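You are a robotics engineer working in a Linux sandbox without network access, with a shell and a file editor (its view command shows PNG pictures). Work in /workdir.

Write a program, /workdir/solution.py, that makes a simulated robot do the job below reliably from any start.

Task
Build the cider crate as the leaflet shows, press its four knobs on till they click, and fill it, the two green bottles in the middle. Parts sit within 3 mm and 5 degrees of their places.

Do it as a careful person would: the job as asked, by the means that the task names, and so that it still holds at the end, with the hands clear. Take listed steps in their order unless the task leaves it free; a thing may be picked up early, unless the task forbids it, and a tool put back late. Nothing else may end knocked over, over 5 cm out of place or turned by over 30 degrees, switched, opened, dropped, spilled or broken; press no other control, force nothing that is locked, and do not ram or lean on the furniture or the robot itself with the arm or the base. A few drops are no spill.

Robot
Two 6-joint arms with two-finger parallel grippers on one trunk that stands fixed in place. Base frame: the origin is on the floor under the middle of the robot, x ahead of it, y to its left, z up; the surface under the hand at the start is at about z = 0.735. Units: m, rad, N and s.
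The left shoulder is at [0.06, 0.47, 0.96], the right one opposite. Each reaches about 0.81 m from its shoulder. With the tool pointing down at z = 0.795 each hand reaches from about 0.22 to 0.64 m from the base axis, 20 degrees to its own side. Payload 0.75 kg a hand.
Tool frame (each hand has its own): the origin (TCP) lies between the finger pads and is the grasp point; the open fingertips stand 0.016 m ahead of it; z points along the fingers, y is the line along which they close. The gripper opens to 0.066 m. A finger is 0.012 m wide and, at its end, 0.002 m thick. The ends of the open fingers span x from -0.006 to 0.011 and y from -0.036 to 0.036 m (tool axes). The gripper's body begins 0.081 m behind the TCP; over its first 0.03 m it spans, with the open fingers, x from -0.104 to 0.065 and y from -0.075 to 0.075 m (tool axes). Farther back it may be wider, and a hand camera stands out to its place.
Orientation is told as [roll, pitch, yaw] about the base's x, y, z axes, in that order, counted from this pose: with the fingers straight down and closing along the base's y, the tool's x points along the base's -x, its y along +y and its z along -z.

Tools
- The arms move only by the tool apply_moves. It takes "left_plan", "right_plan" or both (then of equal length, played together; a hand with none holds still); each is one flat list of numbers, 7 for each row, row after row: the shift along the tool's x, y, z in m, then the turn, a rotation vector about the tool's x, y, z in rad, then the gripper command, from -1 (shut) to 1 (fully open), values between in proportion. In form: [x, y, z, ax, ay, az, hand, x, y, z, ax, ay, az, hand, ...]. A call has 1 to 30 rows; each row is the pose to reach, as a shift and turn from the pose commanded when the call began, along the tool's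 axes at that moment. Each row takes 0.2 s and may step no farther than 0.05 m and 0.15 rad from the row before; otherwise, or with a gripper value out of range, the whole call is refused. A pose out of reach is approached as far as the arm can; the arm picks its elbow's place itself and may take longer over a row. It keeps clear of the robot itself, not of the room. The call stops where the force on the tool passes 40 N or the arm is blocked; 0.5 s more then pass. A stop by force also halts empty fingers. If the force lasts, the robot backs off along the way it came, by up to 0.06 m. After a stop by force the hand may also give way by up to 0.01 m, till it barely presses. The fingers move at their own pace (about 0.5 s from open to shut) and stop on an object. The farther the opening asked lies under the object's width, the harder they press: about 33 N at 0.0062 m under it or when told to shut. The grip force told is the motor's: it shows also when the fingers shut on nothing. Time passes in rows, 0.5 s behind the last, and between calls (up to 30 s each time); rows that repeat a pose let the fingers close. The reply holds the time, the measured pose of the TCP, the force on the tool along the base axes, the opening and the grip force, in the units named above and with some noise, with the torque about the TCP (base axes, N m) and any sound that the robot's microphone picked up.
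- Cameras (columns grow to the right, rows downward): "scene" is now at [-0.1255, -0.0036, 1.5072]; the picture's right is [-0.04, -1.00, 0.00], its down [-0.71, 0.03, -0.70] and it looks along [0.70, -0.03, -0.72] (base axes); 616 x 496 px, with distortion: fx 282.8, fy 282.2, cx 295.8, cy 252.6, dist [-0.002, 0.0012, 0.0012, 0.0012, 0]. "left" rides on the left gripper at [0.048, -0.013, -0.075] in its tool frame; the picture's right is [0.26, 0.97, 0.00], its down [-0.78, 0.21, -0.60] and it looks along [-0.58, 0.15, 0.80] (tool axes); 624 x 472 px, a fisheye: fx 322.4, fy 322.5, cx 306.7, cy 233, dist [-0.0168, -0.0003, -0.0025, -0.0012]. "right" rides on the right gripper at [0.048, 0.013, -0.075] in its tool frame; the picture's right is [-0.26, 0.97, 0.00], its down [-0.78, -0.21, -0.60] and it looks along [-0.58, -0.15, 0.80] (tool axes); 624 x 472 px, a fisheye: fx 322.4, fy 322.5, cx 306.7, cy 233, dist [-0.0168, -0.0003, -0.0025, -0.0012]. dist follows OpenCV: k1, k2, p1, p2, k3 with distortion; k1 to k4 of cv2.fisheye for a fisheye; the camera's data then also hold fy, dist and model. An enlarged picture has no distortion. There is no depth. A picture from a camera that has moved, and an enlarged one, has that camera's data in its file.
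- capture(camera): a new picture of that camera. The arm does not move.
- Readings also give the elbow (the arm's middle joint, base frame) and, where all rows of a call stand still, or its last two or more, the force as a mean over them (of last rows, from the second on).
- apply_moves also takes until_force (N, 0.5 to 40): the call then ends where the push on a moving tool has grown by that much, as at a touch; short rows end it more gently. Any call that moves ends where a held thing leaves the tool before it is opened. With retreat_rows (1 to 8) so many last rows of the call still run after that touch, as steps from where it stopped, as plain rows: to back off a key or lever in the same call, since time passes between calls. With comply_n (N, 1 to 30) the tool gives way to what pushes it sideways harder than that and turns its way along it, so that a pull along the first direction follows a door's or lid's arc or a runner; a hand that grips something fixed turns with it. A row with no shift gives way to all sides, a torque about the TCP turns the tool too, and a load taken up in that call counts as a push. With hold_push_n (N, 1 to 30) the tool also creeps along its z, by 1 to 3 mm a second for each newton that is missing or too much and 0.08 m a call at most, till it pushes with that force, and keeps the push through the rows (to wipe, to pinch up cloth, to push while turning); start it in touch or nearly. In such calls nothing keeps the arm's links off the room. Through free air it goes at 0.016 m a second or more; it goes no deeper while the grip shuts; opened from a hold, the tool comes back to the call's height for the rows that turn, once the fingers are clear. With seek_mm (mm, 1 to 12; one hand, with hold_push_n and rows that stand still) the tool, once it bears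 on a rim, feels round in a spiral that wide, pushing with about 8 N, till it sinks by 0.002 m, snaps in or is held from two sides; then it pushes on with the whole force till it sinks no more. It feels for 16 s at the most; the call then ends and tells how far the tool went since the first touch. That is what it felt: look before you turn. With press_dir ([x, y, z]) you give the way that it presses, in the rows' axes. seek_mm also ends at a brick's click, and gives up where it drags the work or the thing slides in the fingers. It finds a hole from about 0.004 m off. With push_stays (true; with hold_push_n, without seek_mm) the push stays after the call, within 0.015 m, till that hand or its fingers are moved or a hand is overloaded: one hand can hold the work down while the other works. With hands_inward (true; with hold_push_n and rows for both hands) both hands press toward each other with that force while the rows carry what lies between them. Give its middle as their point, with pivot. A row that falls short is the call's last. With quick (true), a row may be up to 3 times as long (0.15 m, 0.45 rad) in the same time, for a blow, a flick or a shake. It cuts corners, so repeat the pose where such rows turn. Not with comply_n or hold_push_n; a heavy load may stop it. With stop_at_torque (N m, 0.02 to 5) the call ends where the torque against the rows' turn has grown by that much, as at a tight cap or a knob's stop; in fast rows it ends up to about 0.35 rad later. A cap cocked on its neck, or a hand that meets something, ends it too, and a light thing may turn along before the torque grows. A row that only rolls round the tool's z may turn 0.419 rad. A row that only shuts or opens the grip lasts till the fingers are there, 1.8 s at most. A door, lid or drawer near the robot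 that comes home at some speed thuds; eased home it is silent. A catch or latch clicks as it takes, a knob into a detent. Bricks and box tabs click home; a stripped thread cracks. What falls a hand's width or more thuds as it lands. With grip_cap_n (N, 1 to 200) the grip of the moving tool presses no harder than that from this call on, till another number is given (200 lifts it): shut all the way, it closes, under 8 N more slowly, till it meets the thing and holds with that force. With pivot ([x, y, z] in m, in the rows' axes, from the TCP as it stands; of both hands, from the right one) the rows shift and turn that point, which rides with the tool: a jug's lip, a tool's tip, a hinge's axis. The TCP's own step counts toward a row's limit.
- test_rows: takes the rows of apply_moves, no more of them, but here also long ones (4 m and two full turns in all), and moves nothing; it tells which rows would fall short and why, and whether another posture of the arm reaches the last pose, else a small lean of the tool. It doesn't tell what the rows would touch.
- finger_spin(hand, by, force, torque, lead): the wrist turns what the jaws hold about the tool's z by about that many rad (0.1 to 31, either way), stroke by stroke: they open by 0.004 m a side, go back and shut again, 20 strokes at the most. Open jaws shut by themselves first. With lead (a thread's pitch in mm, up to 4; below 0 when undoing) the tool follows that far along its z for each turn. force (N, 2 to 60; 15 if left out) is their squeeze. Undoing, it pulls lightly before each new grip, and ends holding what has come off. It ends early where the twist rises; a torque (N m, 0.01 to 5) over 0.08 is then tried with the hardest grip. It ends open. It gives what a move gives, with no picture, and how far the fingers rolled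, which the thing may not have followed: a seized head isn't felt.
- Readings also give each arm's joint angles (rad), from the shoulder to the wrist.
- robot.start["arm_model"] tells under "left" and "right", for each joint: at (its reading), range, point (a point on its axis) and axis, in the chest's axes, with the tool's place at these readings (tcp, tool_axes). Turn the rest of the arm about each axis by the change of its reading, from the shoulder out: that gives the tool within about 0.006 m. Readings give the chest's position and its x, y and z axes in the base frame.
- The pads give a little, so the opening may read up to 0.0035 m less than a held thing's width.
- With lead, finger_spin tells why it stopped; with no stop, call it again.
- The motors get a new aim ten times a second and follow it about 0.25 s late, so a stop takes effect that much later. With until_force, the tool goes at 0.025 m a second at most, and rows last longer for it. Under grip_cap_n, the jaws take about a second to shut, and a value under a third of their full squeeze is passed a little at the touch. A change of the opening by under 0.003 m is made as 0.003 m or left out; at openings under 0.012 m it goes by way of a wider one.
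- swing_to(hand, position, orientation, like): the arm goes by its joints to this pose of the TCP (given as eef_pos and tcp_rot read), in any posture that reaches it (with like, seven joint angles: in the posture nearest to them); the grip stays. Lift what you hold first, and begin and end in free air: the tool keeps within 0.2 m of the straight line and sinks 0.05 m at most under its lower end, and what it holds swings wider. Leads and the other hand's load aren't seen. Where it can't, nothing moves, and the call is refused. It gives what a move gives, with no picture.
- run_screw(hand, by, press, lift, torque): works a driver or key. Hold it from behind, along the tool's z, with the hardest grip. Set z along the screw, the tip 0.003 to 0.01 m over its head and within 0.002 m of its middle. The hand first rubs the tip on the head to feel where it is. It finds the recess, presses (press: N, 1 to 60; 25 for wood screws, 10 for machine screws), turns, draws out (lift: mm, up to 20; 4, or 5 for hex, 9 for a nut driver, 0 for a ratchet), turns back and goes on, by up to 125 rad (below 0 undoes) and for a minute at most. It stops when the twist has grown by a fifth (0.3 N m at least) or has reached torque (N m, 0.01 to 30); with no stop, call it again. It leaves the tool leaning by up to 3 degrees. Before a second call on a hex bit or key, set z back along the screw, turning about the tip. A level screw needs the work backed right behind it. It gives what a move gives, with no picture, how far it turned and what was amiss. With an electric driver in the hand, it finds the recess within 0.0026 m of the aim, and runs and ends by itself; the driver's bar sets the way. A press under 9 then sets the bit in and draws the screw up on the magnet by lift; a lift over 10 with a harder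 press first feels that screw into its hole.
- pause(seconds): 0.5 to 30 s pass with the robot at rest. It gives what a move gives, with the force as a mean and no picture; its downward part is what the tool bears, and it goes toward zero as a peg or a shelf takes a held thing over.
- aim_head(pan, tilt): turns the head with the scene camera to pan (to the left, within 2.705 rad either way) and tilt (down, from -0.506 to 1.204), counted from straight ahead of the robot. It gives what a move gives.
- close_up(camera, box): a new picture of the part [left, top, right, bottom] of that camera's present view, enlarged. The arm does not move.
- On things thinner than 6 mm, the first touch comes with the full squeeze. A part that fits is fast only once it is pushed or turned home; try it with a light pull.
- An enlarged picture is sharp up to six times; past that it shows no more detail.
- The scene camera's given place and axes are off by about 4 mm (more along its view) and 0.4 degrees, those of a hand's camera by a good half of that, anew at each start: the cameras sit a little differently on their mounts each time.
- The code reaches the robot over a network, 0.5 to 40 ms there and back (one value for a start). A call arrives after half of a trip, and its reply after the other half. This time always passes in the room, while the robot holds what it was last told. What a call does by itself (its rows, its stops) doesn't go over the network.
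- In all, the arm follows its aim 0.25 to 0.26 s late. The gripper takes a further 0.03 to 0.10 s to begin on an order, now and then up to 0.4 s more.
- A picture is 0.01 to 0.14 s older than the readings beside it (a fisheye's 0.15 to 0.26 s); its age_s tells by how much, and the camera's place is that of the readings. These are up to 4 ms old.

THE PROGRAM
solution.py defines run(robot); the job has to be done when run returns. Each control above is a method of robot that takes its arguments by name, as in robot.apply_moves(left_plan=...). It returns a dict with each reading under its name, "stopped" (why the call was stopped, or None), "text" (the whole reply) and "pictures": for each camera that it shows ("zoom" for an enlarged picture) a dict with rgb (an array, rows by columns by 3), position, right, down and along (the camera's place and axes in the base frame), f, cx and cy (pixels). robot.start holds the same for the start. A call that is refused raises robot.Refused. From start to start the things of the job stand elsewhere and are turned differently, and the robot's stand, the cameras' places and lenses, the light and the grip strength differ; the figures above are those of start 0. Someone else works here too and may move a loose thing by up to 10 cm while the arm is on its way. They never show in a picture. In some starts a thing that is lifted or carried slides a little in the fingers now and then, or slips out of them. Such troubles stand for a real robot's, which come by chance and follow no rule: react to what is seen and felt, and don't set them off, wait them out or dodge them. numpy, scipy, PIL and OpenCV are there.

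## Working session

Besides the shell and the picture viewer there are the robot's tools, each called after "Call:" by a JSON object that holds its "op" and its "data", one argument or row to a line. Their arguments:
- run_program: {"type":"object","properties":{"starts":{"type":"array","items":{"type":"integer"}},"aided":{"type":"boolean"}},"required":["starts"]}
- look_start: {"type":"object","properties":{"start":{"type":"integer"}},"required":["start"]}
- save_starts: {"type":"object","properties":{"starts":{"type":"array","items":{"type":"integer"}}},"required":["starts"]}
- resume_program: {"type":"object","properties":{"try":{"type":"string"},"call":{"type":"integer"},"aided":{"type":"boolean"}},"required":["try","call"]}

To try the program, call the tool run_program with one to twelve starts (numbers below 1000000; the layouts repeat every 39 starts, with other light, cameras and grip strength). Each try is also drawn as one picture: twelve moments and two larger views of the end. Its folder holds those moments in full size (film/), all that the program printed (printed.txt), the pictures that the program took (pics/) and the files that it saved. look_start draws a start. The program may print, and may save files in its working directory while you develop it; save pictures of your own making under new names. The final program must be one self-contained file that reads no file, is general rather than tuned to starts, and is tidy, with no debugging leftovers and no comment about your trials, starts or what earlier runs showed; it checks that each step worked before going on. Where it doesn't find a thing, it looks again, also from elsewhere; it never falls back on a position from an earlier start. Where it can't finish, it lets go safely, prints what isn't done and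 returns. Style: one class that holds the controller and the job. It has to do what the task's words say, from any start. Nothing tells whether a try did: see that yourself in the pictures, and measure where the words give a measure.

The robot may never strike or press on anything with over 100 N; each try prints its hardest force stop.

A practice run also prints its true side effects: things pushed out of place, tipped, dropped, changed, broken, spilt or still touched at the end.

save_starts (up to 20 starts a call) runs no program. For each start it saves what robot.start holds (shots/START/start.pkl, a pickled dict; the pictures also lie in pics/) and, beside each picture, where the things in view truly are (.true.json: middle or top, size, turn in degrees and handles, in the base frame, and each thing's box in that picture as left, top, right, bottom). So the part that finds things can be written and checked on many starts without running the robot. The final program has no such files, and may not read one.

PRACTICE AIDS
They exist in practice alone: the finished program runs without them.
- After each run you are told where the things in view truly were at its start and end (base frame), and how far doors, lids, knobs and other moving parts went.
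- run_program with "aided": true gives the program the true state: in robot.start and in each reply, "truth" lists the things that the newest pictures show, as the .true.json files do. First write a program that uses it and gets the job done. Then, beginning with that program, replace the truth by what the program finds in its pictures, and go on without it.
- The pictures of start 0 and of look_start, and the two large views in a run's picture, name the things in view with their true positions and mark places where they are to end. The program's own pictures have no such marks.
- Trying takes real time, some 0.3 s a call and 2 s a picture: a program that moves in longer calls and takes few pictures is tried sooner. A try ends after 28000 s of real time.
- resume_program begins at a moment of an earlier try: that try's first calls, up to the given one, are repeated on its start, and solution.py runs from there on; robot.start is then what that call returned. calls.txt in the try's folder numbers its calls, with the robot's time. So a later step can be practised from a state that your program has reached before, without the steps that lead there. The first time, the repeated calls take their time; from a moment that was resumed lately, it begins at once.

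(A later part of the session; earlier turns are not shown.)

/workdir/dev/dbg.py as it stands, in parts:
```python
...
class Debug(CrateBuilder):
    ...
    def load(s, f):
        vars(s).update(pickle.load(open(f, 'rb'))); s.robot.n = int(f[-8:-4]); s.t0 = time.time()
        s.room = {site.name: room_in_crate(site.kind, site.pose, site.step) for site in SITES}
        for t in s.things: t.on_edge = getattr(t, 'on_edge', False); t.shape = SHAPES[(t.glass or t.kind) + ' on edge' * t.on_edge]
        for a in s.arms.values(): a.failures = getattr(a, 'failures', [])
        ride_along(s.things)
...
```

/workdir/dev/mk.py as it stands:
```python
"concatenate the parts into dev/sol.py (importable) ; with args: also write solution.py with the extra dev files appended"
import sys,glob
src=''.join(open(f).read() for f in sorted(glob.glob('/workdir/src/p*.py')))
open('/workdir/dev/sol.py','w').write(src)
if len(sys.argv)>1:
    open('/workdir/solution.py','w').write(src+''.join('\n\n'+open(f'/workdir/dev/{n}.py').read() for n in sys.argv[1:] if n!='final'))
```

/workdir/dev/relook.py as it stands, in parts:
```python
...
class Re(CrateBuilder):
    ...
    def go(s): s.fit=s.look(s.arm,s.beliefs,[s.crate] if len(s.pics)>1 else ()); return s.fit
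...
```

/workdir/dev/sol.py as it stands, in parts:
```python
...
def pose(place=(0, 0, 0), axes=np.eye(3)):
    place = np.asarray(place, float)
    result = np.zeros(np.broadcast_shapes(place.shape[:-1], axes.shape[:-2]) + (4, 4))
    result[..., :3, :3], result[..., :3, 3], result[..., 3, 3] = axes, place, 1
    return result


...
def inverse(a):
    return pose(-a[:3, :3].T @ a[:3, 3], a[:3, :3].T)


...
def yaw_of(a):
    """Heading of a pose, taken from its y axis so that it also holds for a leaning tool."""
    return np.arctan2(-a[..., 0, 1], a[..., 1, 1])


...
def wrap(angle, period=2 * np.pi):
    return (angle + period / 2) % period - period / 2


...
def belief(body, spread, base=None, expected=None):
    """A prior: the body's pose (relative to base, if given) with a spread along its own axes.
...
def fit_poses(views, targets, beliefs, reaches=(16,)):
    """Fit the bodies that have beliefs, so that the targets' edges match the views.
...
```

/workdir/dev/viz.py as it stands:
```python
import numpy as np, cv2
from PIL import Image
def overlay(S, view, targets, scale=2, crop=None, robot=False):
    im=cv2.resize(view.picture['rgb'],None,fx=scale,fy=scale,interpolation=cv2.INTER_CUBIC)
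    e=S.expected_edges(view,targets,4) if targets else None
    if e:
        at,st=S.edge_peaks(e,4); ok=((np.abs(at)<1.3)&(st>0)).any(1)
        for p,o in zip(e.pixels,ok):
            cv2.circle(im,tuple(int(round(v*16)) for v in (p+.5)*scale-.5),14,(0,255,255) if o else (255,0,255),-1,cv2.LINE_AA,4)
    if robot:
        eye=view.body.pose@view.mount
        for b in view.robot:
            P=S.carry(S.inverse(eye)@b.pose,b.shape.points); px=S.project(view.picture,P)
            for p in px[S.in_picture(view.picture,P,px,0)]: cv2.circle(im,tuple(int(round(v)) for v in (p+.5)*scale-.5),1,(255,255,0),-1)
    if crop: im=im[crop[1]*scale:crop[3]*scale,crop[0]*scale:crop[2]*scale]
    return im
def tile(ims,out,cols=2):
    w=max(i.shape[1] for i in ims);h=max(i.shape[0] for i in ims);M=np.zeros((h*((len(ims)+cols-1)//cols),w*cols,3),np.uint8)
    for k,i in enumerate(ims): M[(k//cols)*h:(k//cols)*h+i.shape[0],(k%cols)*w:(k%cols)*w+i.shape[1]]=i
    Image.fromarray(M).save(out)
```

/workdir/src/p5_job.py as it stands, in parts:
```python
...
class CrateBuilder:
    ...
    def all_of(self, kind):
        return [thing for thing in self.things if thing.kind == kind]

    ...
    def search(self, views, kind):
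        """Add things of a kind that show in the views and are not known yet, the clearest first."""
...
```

```bash
cd /workdir; grep -n "^def \|^class " src/p1_geometry.py; sed -n '/^def belief/,$p' src/p1_geometry.py
```

```text
42:def turn(vector):
46:def turn_of(matrix):
50:def about(axis, angles):
61:def pose(place=(0, 0, 0), axes=np.eye(3)):
68:def upright(x, y, z, yaw=0.0):
72:def inverse(a):
76:def carry(a, points):
82:def shifted(a, by):
86:def raised(a, by):
90:def twist(a):
94:def untwist(six):
98:def yaw_of(a):
103:def tilt_of(a):
107:def wrap(angle, period=2 * np.pi):
111:def length(vectors):
115:def unit(vectors):
126:def block(low, high, colour):
131:def wedge(first, second, colour):
137:def lathe(profile, colour, x=0.0, y=0.0):
143:def shape(blocks=(), cones=()):
175:def slat_shape(kind, colour):
183:def slat_on_edge(kind, colour):
188:def crate_shape():
199:def bottle_shape(colour):
227:def hand_shape(opening_mm):
244:def link_shape(span, half_width):
248:def body_of(form, where, kind=None):
254:def ride_along(bodies):
260:def hit_shape(form, origin, rays):
296:def cast(bodies, origin, rays, rims=None):
322:def outline(form, eye):
341:def camera_pose(picture):
346:def project(picture, points):
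367:def in_picture(picture, points, pixels, border=4):
374:def sample(image, pixels):
380:def hue(colours):
386:def expected_edges(view, targets, reach):
436:def edge_offsets(edges, targets, slots):
457:def belief(body, spread, base=None, expected=None):
468:def belief_terms(beliefs, slots):
487:def edge_peaks(edges, reach):
496:def search_step(views, targets, slots, beliefs, reach):
523:def fit_poses(views, targets, beliefs, reaches=(16,)):
565:def refit(fit, views, group, starts, beliefs):
584:def agreement(fit, body):
590:def confirmed(fit, body):
595:def refuted(fit, body):
def belief(body, spread, base=None, expected=None):
    """A prior: the body's pose (relative to base, if given) with a spread along its own axes.

    The spread is six standard deviations or a covariance matrix.
    """
    if expected is None:
        expected = body.pose.copy() if base is None else inverse(base.pose) @ body.pose
    root = np.diag(spread) if np.ndim(spread) == 1 else np.linalg.cholesky(spread)
    return Record(body=body, base=base, expected=expected, weight=np.linalg.inv(root))


def belief_terms(beliefs, slots):
    """Information matrix and gradient of the priors."""
    size = 6 * len(slots)
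    information, gradient = np.zeros((size, size)), np.zeros(size)
    for prior in beliefs:
        relative = prior.body.pose if prior.base is None else inverse(prior.base.pose) @ prior.body.pose
        jacobian = np.zeros((6, size))
        if id(prior.body) in slots:
            jacobian[:, slots[id(prior.body)]] = np.eye(6)
        if id(prior.base) in slots:
            back = relative[:3, :3].T
            lever = back @ np.cross(relative[:3, 3], np.eye(3))
            jacobian[:, slots[id(prior.base)]] = -np.block([[back, lever], [np.zeros((3, 3)), back]])
        jacobian = prior.weight @ jacobian
        information += jacobian.T @ jacobian
        gradient += jacobian.T @ prior.weight @ twist(inverse(prior.expected) @ relative)
    return information, gradient


def edge_peaks(edges, reach):
    """Place and strength (0 to 1) of the local maxima of the evidence."""
    before, here, after = edges.evidence[:, :-2], edges.evidence[:, 1:-1], edges.evidence[:, 2:]
    strength = np.clip(here / (2.0 + 0.07 * edges.contrast[:, None]), 0, 1)
    strength *= (here > before) & (here >= after) & (strength > 0.3)
    refined = 0.5 * (before - after) / np.minimum(before - 2 * here + after, -1e-6)
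    return np.arange(1 - reach, reach) + np.clip(refined, -0.5, 0.5), strength


def search_step(views, targets, slots, beliefs, reach):
    """Coarse stage: the step of the free bodies after which most edges meet some evidence."""
    sets = [e for e in (expected_edges(view, targets, reach) for view in views) if e]
    if not sets:
        return np.zeros(6 * len(slots))
    jacobian = np.vstack([edge_offsets(edges, targets, slots)[1] for edges in sets])
    strength = np.vstack([edge_peaks(edges, reach)[1] for edges in sets]).astype(np.float32)
    worth = np.concatenate([edges.worth for edges in sets])[:, None]
    thinned = slice(None, None, 1 + len(strength) // 500)
    jacobian, strength, worth = jacobian[thinned], strength[thinned], worth[thinned]
    information, gradient = belief_terms(beliefs, slots)
    centre = -np.linalg.solve(information, gradient)
    mean, scatter = centre, 2.0 * np.linalg.inv(information)
    draws, rows = np.random.default_rng(0), np.arange(len(strength))[:, None]
    tries = np.zeros((1, len(mean)))
    for width in np.geomspace(reach / 5, 1.0, 7):
        distance = np.arange(strength.shape[1])
        closeness = np.exp(-0.5 * ((distance[:, None] - distance) / width) ** 2).astype(np.float32)
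        support = np.pad(worth * np.minimum(strength @ closeness, 1), ((0, 0), (1, 1)))
        tries = np.vstack([tries[:20], draws.multivariate_normal(mean, scatter, 1200, method="eigh")])
        columns = np.clip(np.rint(jacobian @ tries.T).astype(int) + reach, 0, 2 * reach)
        surprise = (((tries - centre) @ information) * (tries - centre)).sum(1)
        tries = tries[np.argsort(0.3 * surprise - support[rows, columns].sum(0))[:60]]
        mean, scatter = tries[:15].mean(0), 0.85 * np.cov(tries.T) + 0.15 * scatter
    return tries[0]


def fit_poses(views, targets, beliefs, reaches=(16,)):
    """Fit the bodies that have beliefs, so that the targets' edges match the views.

    Returns the covariance of each free body and, for each target, how many edge samples were
    expected and how many of them were found, with those of its riders. The counts are matrices,
    by the direction in which the samples hold the target; faint samples count for less.
    """
    free = list({id(body): body for prior in beliefs for body in (prior.base, prior.body) if body}.values())
    slots = {id(body): slice(6 * k, 6 * k + 6) for k, body in enumerate(free)}

    def take(step):
        for body in free:
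            body.pose = body.pose @ untwist(step[slots[id(body)]])
        ride_along(body for body in targets if id(body) not in slots)

    for reach in reaches:
        take(search_step(views, targets, slots, beliefs, reach))
    for reach, gates in ((8, (5, 4, 3, 2.5)), (4, (2.5, 2, 1.6, 1.6))):
        sets = [e for e in (expected_edges(view, targets, reach) for view in views) if e]
        peaks = [edge_peaks(edges, reach) for edges in sets]
        for gate in gates:
            information, gradient = belief_terms(beliefs, slots)
            expected, found = np.zeros((2, len(targets), 3, 3))
            for edges, (places, strengths) in zip(sets, peaks):
                moved, jacobian = edge_offsets(edges, targets, slots)
                misses = moved[:, None] - places
                weights = strengths * np.maximum(1 - (misses / gate) ** 2, 0) ** 2
                chosen = np.arange(len(moved)), weights.argmax(1)
                weighted = jacobian.T * weights[chosen] * edges.worth / EDGE_NOISE ** 2
                information += weighted @ jacobian
                gradient += weighted @ misses[chosen]
                holds = np.einsum("n,ni,nj->nij", edges.worth, edges.across, edges.across)
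                np.add.at(expected, edges.owner, holds)
                np.add.at(found, edges.owner, holds * (weights[chosen] > 0.1)[:, None, None])
            take(-np.linalg.solve(information, gradient))
    scatter = np.linalg.inv(information)
    groups = {id(body): [other is body or other.carrier is body for other in targets] for body in targets}
    return Record(expected={key: expected[group].sum(0) for key, group in groups.items()},
                  found={key: found[group].sum(0) for key, group in groups.items()},
                  scatter={key: scatter[slot, slot] for key, slot in slots.items()})


def refit(fit, views, group, starts, beliefs):
    """Fit the first body of a group anew from each start, and keep a pose that shows clearly better.

    beliefs is called at each start for the priors. Returns the fit that goes with the pose kept.
    """
    def support(result):
        return np.trace(result.found[id(body)] - 0.4 * result.expected[id(body)])

    body = group[0]
    best, place = support(fit) + 0.12 * np.trace(fit.expected[id(body)]) + 3, body.pose
    for body.pose in starts if agreement(fit, body) < 0.75 else ():
        ride_along(group[1:])
        other = fit_poses(views, group, beliefs(), (30, 12))
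        if support(other) > best:
            fit, best, place = other, support(other), body.pose
    body.pose = place
    return fit


def agreement(fit, body):
    """The share of a body's edges that were found, in the direction in which it is least."""
    found, expected = (counts[id(body)] + 3 * np.eye(3) for counts in (fit.found, fit.expected))
    return np.linalg.eigvals(np.linalg.solve(expected, found)).real.min()


def confirmed(fit, body):
    found, expected = np.trace(fit.found[id(body)]), np.trace(fit.expected[id(body)])
    return found > max(6, 0.5 * expected) and agreement(fit, body) > 0.42


def refuted(fit, body):
    return agreement(fit, body) < 0.33
```

```bash
cd /workdir; python dev/mk.py; cat dev/relook.py | head -30; cat dev/ev3.py | head -40
```

```text
"replay saved looks"
import sys,pickle,glob,re; sys.path[:0]=['/workdir/dev']
import sol; from sol import *
import viz
S=Record(**vars(sol))
class Re(CrateBuilder):
    def __init__(s,f):
        before,s.pics=pickle.load(open(f,'rb')); s.things,s.arms,s.head,s.crate,name,s.beliefs=pickle.loads(before); s.arm=s.arms[name]
        for t in s.things: t.shape=SHAPES[t.glass or t.kind]
    def hand_view(s,arm): return s.view(s.pics[0],arm.hand,arm.mount)
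    def scene_view(s,p): return s.view(s.pics[1],s.head,pose())
    def go(s): s.fit=s.look(s.arm,s.beliefs,[s.crate] if len(s.pics)>1 else ()); return s.fit
    def draw(s,f): viz.tile([viz.overlay(S,v,s.parts()+[s.arm.hand],1) for v in s.fit.views],f,2)
def placed(run): return [f'{run}/look_{int(re.match(r".(\d+)",l)[1]):04d}.pkl' for l in open(run+'/log.txt') if 'PLACED' in l]
if __name__=='__main__':
  F=placed('/workdir/runs/019_start5')+placed('/workdir/runs/019_start1')[2:]
  for sol.DARK,sol.DEEP in eval(sys.argv[1]):
    R=[]
    for f in F:
        b=Re(f); t=b.beliefs[0].body; e=b.beliefs[0].expected; r=b.go(); d=twist(inverse(e)@inverse(b.crate.pose)@t.pose)
        R.append((agreement(r,t),agreement(r,b.crate),np.trace(r.found[id(b.crate)]),1e3*length(d[:3])))
    R=np.array(R); print(sol.DARK,sol.DEEP,'mean',R.mean(0).round(2),'min',R.min(0).round(2)[:2],'max',R.max(0).round(1)[3],flush=True)
"measure_held against truth"
from ev import *
import multiprocessing as mp,time
class R3(Re):
    def check(s,fit,needed): s.fit=fit
    def look(s,*a):
        r=super().look(*a); s.seat0=s.arm.held.seat; s.first=(r.found[id(s.arm.held)],r.expected[id(s.arm.held)]); return r
def one(a):
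    d,n,k,rows=a; b=R3(f'{d}/look_{n:04d}.pkl'); t=b.arm.held; t0=time.time(); b.measure_held(b.arm,[b.crate]); t0=time.time()-t0; e=truth_err(b,t,d,n)
    if e is None: return None
    r=fit_poses(b.fit.views,[t],[belief(t,np.full(6,1e-5))],())
    return a,e,t.seat is not b.seat0,'%d/%d -> %d/%d'%(*map(np.trace,b.first),np.trace(r.found[id(t)]),np.trace(r.expected[id(t)])),t0
if __name__=='__main__':
    np.set_printoptions(precision=1,suppress=True,linewidth=200)
    with mp.Pool(2) as p: R=[r for r in p.map(one,cases(*sys.argv[1:])) if r]
    for (d,n,k,rows),e,sl,txt,t in R:
        if sl or np.abs(e[:3]).max()>2.2 or abs(e[4]-e[5])>2: print(d[-2:],n,k,'again'*(rows<=8),'SLID'*sl,e,txt)
    for k in ('divider','short','long','bottle'):
        E=np.array([r[1][:4] for r in R if r[0][2]==k and r[0][3]>8 and not r[2] and np.abs(r[1][:3]).max()<8]); print(k,len(E),np.sqrt((E**2).mean(0)).round(2),'%.1fs'%np.mean([r[4] for r in R if r[0][2]==k]))
```

```bash
cd /workdir; cat > dev/ev4.py <<'E'
"yaw of the dividers in the inspections of bottles, against the truth"
from relook import *
import multiprocessing as mp,time
def one(a):
    d,n=a; b=Re(f'{d}/look_{n:04d}.pkl'); fit=b.go()
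    try: T=pickle.load(open(d+'/truth_%04d.pkl'%n,'rb'))
    except Exception: return None
    c=[t for t in T if t['name']=='crate floor']; out=[]
    if not c: return None
    for t in b.all_of('divider'):
        tt=[x for x in T if 'divider' in x['name'] and np.hypot(*(np.array(x['centre'][:2])-t.pose[:2,3]))<.015]
        if not tt: continue
        true=(tt[0]['yaw']-c[0]['yaw'])%180-90
        y0=np.degrees(wrap(yaw_of(t.seat)-np.pi/2,np.pi))
        t0=time.time(); r=fit_poses(fit.views,[t],[belief(t,np.array(SP))],RE)
        y=np.degrees(wrap(yaw_of(inverse(b.crate.pose)@t.pose)-np.pi/2,np.pi))
        out.append((true,y0,y,np.degrees(np.sqrt(r.scatter[id(t)][5,5])),np.trace(r.found[id(t)]),np.trace(r.expected[id(t)]),sum(bool(x.site) for x in b.all_of('bottle')),time.time()-t0))
    return d,n,out
SP=(0.0003,0.0004,0.0002,0.003,0.003,0.05); RE=(14,)
if __name__=='__main__':
    np.set_printoptions(precision=1,suppress=True,linewidth=200); C=[]
    for d in sorted(sum([glob.glob(a) for a in sys.argv[1:]],[])):
        C+=[(d,int(re.search(r'\[(\d+)',l)[1])) for l in open(d+'/log.txt') if 'INSPECT bottle' in l and 'nan' not in l]
    with mp.Pool(2) as p: R=[r for r in p.map(one,C) if r]
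    pickle.dump(R,open('/tmp/ev4.pkl','wb'))
    E=np.array([o for r in R for o in r[2]]); e=E[:,2]-E[:,0]
    for k in range(6):
        m=E[:,6]==k; print(k,m.sum(),'err rms %.2f max %.1f'%(np.sqrt((e[m]**2).mean()),abs(e[m]).max()),'prior rms %.2f'%np.sqrt(((E[m,1]-E[m,0])**2).mean()),'sd',E[m,3].mean().round(2),'found',E[m,4:6].mean(0),E[m,7].mean().round(2))
    for d,n,out in R:
        for o in out:
            if abs(o[0])>2.5 or abs(o[2]-o[0])>2: print(d[-3:],n,np.array(o[:7]))
E
cd dev; OMP_NUM_THREADS=1 python ev4.py '/workdir/runs/037_start1[23]*' 2>&1 | tail -60
```

```text
multiprocessing.pool.RemoteTraceback: 
"""
Traceback (most recent call last):
  File "/workdir/dev/ev4.py", line 14, in one
    y0=np.degrees(wrap(yaw_of(t.seat)-np.pi/2,np.pi))
                       ~~~~~~^^^^^^^^
  File "/workdir/dev/sol.py", line 100, in yaw_of
    return np.arctan2(-a[..., 0, 1], a[..., 1, 1])
                       ~^^^^^^^^^^^
TypeError: 'NoneType' object is not subscriptable
"""

The above exception was the direct cause of the following exception:

Traceback (most recent call last):
  File "/workdir/dev/ev4.py", line 24, in <module>
    with mp.Pool(2) as p: R=[r for r in p.map(one,C) if r]
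                                        ~~~~~^^^^^^^
TypeError: 'NoneType' object is not subscriptable
```

```bash
cd /workdir; grep -l "bottle" runs/037_start1[23]*/log.txt | while read f; do echo $f $(grep -n "INSPECT bottle" $f | head -1 | cut -c1-40) $(grep -n "PLACED divider" $f | head -1 | cut -c1-40); done; sed -i "s/    for t in b.all_of('divider'):/    for t in [t for t in b.all_of('divider') if t.site]:/" dev/ev4.py; cd dev;  OMP_NUM_THREADS=1 python ev4.py '/workdir/runs/037_start1[23]*' 2>&1 | tail -60
```

```text
runs/037_start120/log.txt 650:[601 925s] INSPECT bottle 0.23 [-0. 117:[121 234s] PLACED divider True
runs/037_start122/log.txt 50:[53 110s] INSPECT bottle 0.37 [-0.2 106:[105 192s] PLACED divider True
runs/037_start123/log.txt 761:[714 1136s] INSPECT bottle 0.34 [-0. 64:[69 151s] PLACED divider True
runs/037_start124/log.txt 699:[657 1048s] INSPECT bottle 1.15 [ 3. 130:[136 275s] PLACED divider True
runs/037_start126/log.txt 654:[612 991s] INSPECT bottle 0.74 [ 1.7 65:[68 147s] PLACED divider True
runs/037_start128/log.txt 674:[619 944s] INSPECT bottle 0.38 [ 0.9 109:[109 203s] PLACED divider True
runs/037_start129/log.txt 742:[692 1104s] INSPECT bottle 0.95 [-2. 120:[125 249s] PLACED divider True
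runs/037_start130/log.txt 29:[35 83s] INSPECT bottle 0.45 [0.9 1. 84:[87 168s] PLACED divider True
runs/037_start131/log.txt 701:[657 1052s] INSPECT bottle 0.73 [-0. 121:[127 251s] PLACED divider True
0 38 err rms 0.30 max 0.9 prior rms 0.32 sd 0.22 found [100.2 105.7] 0.06
1 32 err rms 0.33 max 0.8 prior rms 0.59 sd 0.24 found [90.9 96.8] 0.06
2 26 err rms 0.30 max 0.7 prior rms 1.17 sd 0.25 found [75.6 80.6] 0.06
3 30 err rms 0.48 max 1.2 prior rms 1.53 sd 0.67 found [36.4 38.9] 0.05
4 34 err rms 0.73 max 3.6 prior rms 1.95 sd 0.68 found [27.8 31.5] 0.06
5 30 err rms 1.69 max 5.7 prior rms 1.99 sd 1.17 found [10.  13.5] 0.05
120 877 [-3.  -0.2 -2.8  0.4 81.1 84.8  4. ]
120 968 [ 3.  -0.2 -2.7  0.9  3.8 11.4  5. ]
122 929 [-3.  -0.  -2.1  0.8 13.4 21.4  4. ]
122 961 [-3.  -0.  -1.9  0.4 25.3 49.8  5. ]
129 848 [ 6.   0.1  6.1  0.2 82.3 84.3  3. ]
129 883 [ 6.   0.1  6.1  0.2 74.9 84.2  4. ]
129 901 [ 6.   0.1  6.1  0.2 82.5 90.5  4. ]
129 939 [-1.   0.1 -3.   0.8  5.  15.   5. ]
131 923 [ 3.  -0.8 -0.6  2.6  1.3  1.8  4. ]
131 957 [ 3.  -0.8 -0.1  1.7  1.   2.   5. ]
131 975 [ 5.  -0.1 -0.1  2.9  0.   0.   5. ]
131 975 [ 3.  -0.8  2.8  1.6  2.5  2.5  5. ]
```

```bash
cd /workdir; python dev/mk.py dbg x3; python -c "import ast;ast.parse(open('solution.py').read())"
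```

```text
(no output)
```

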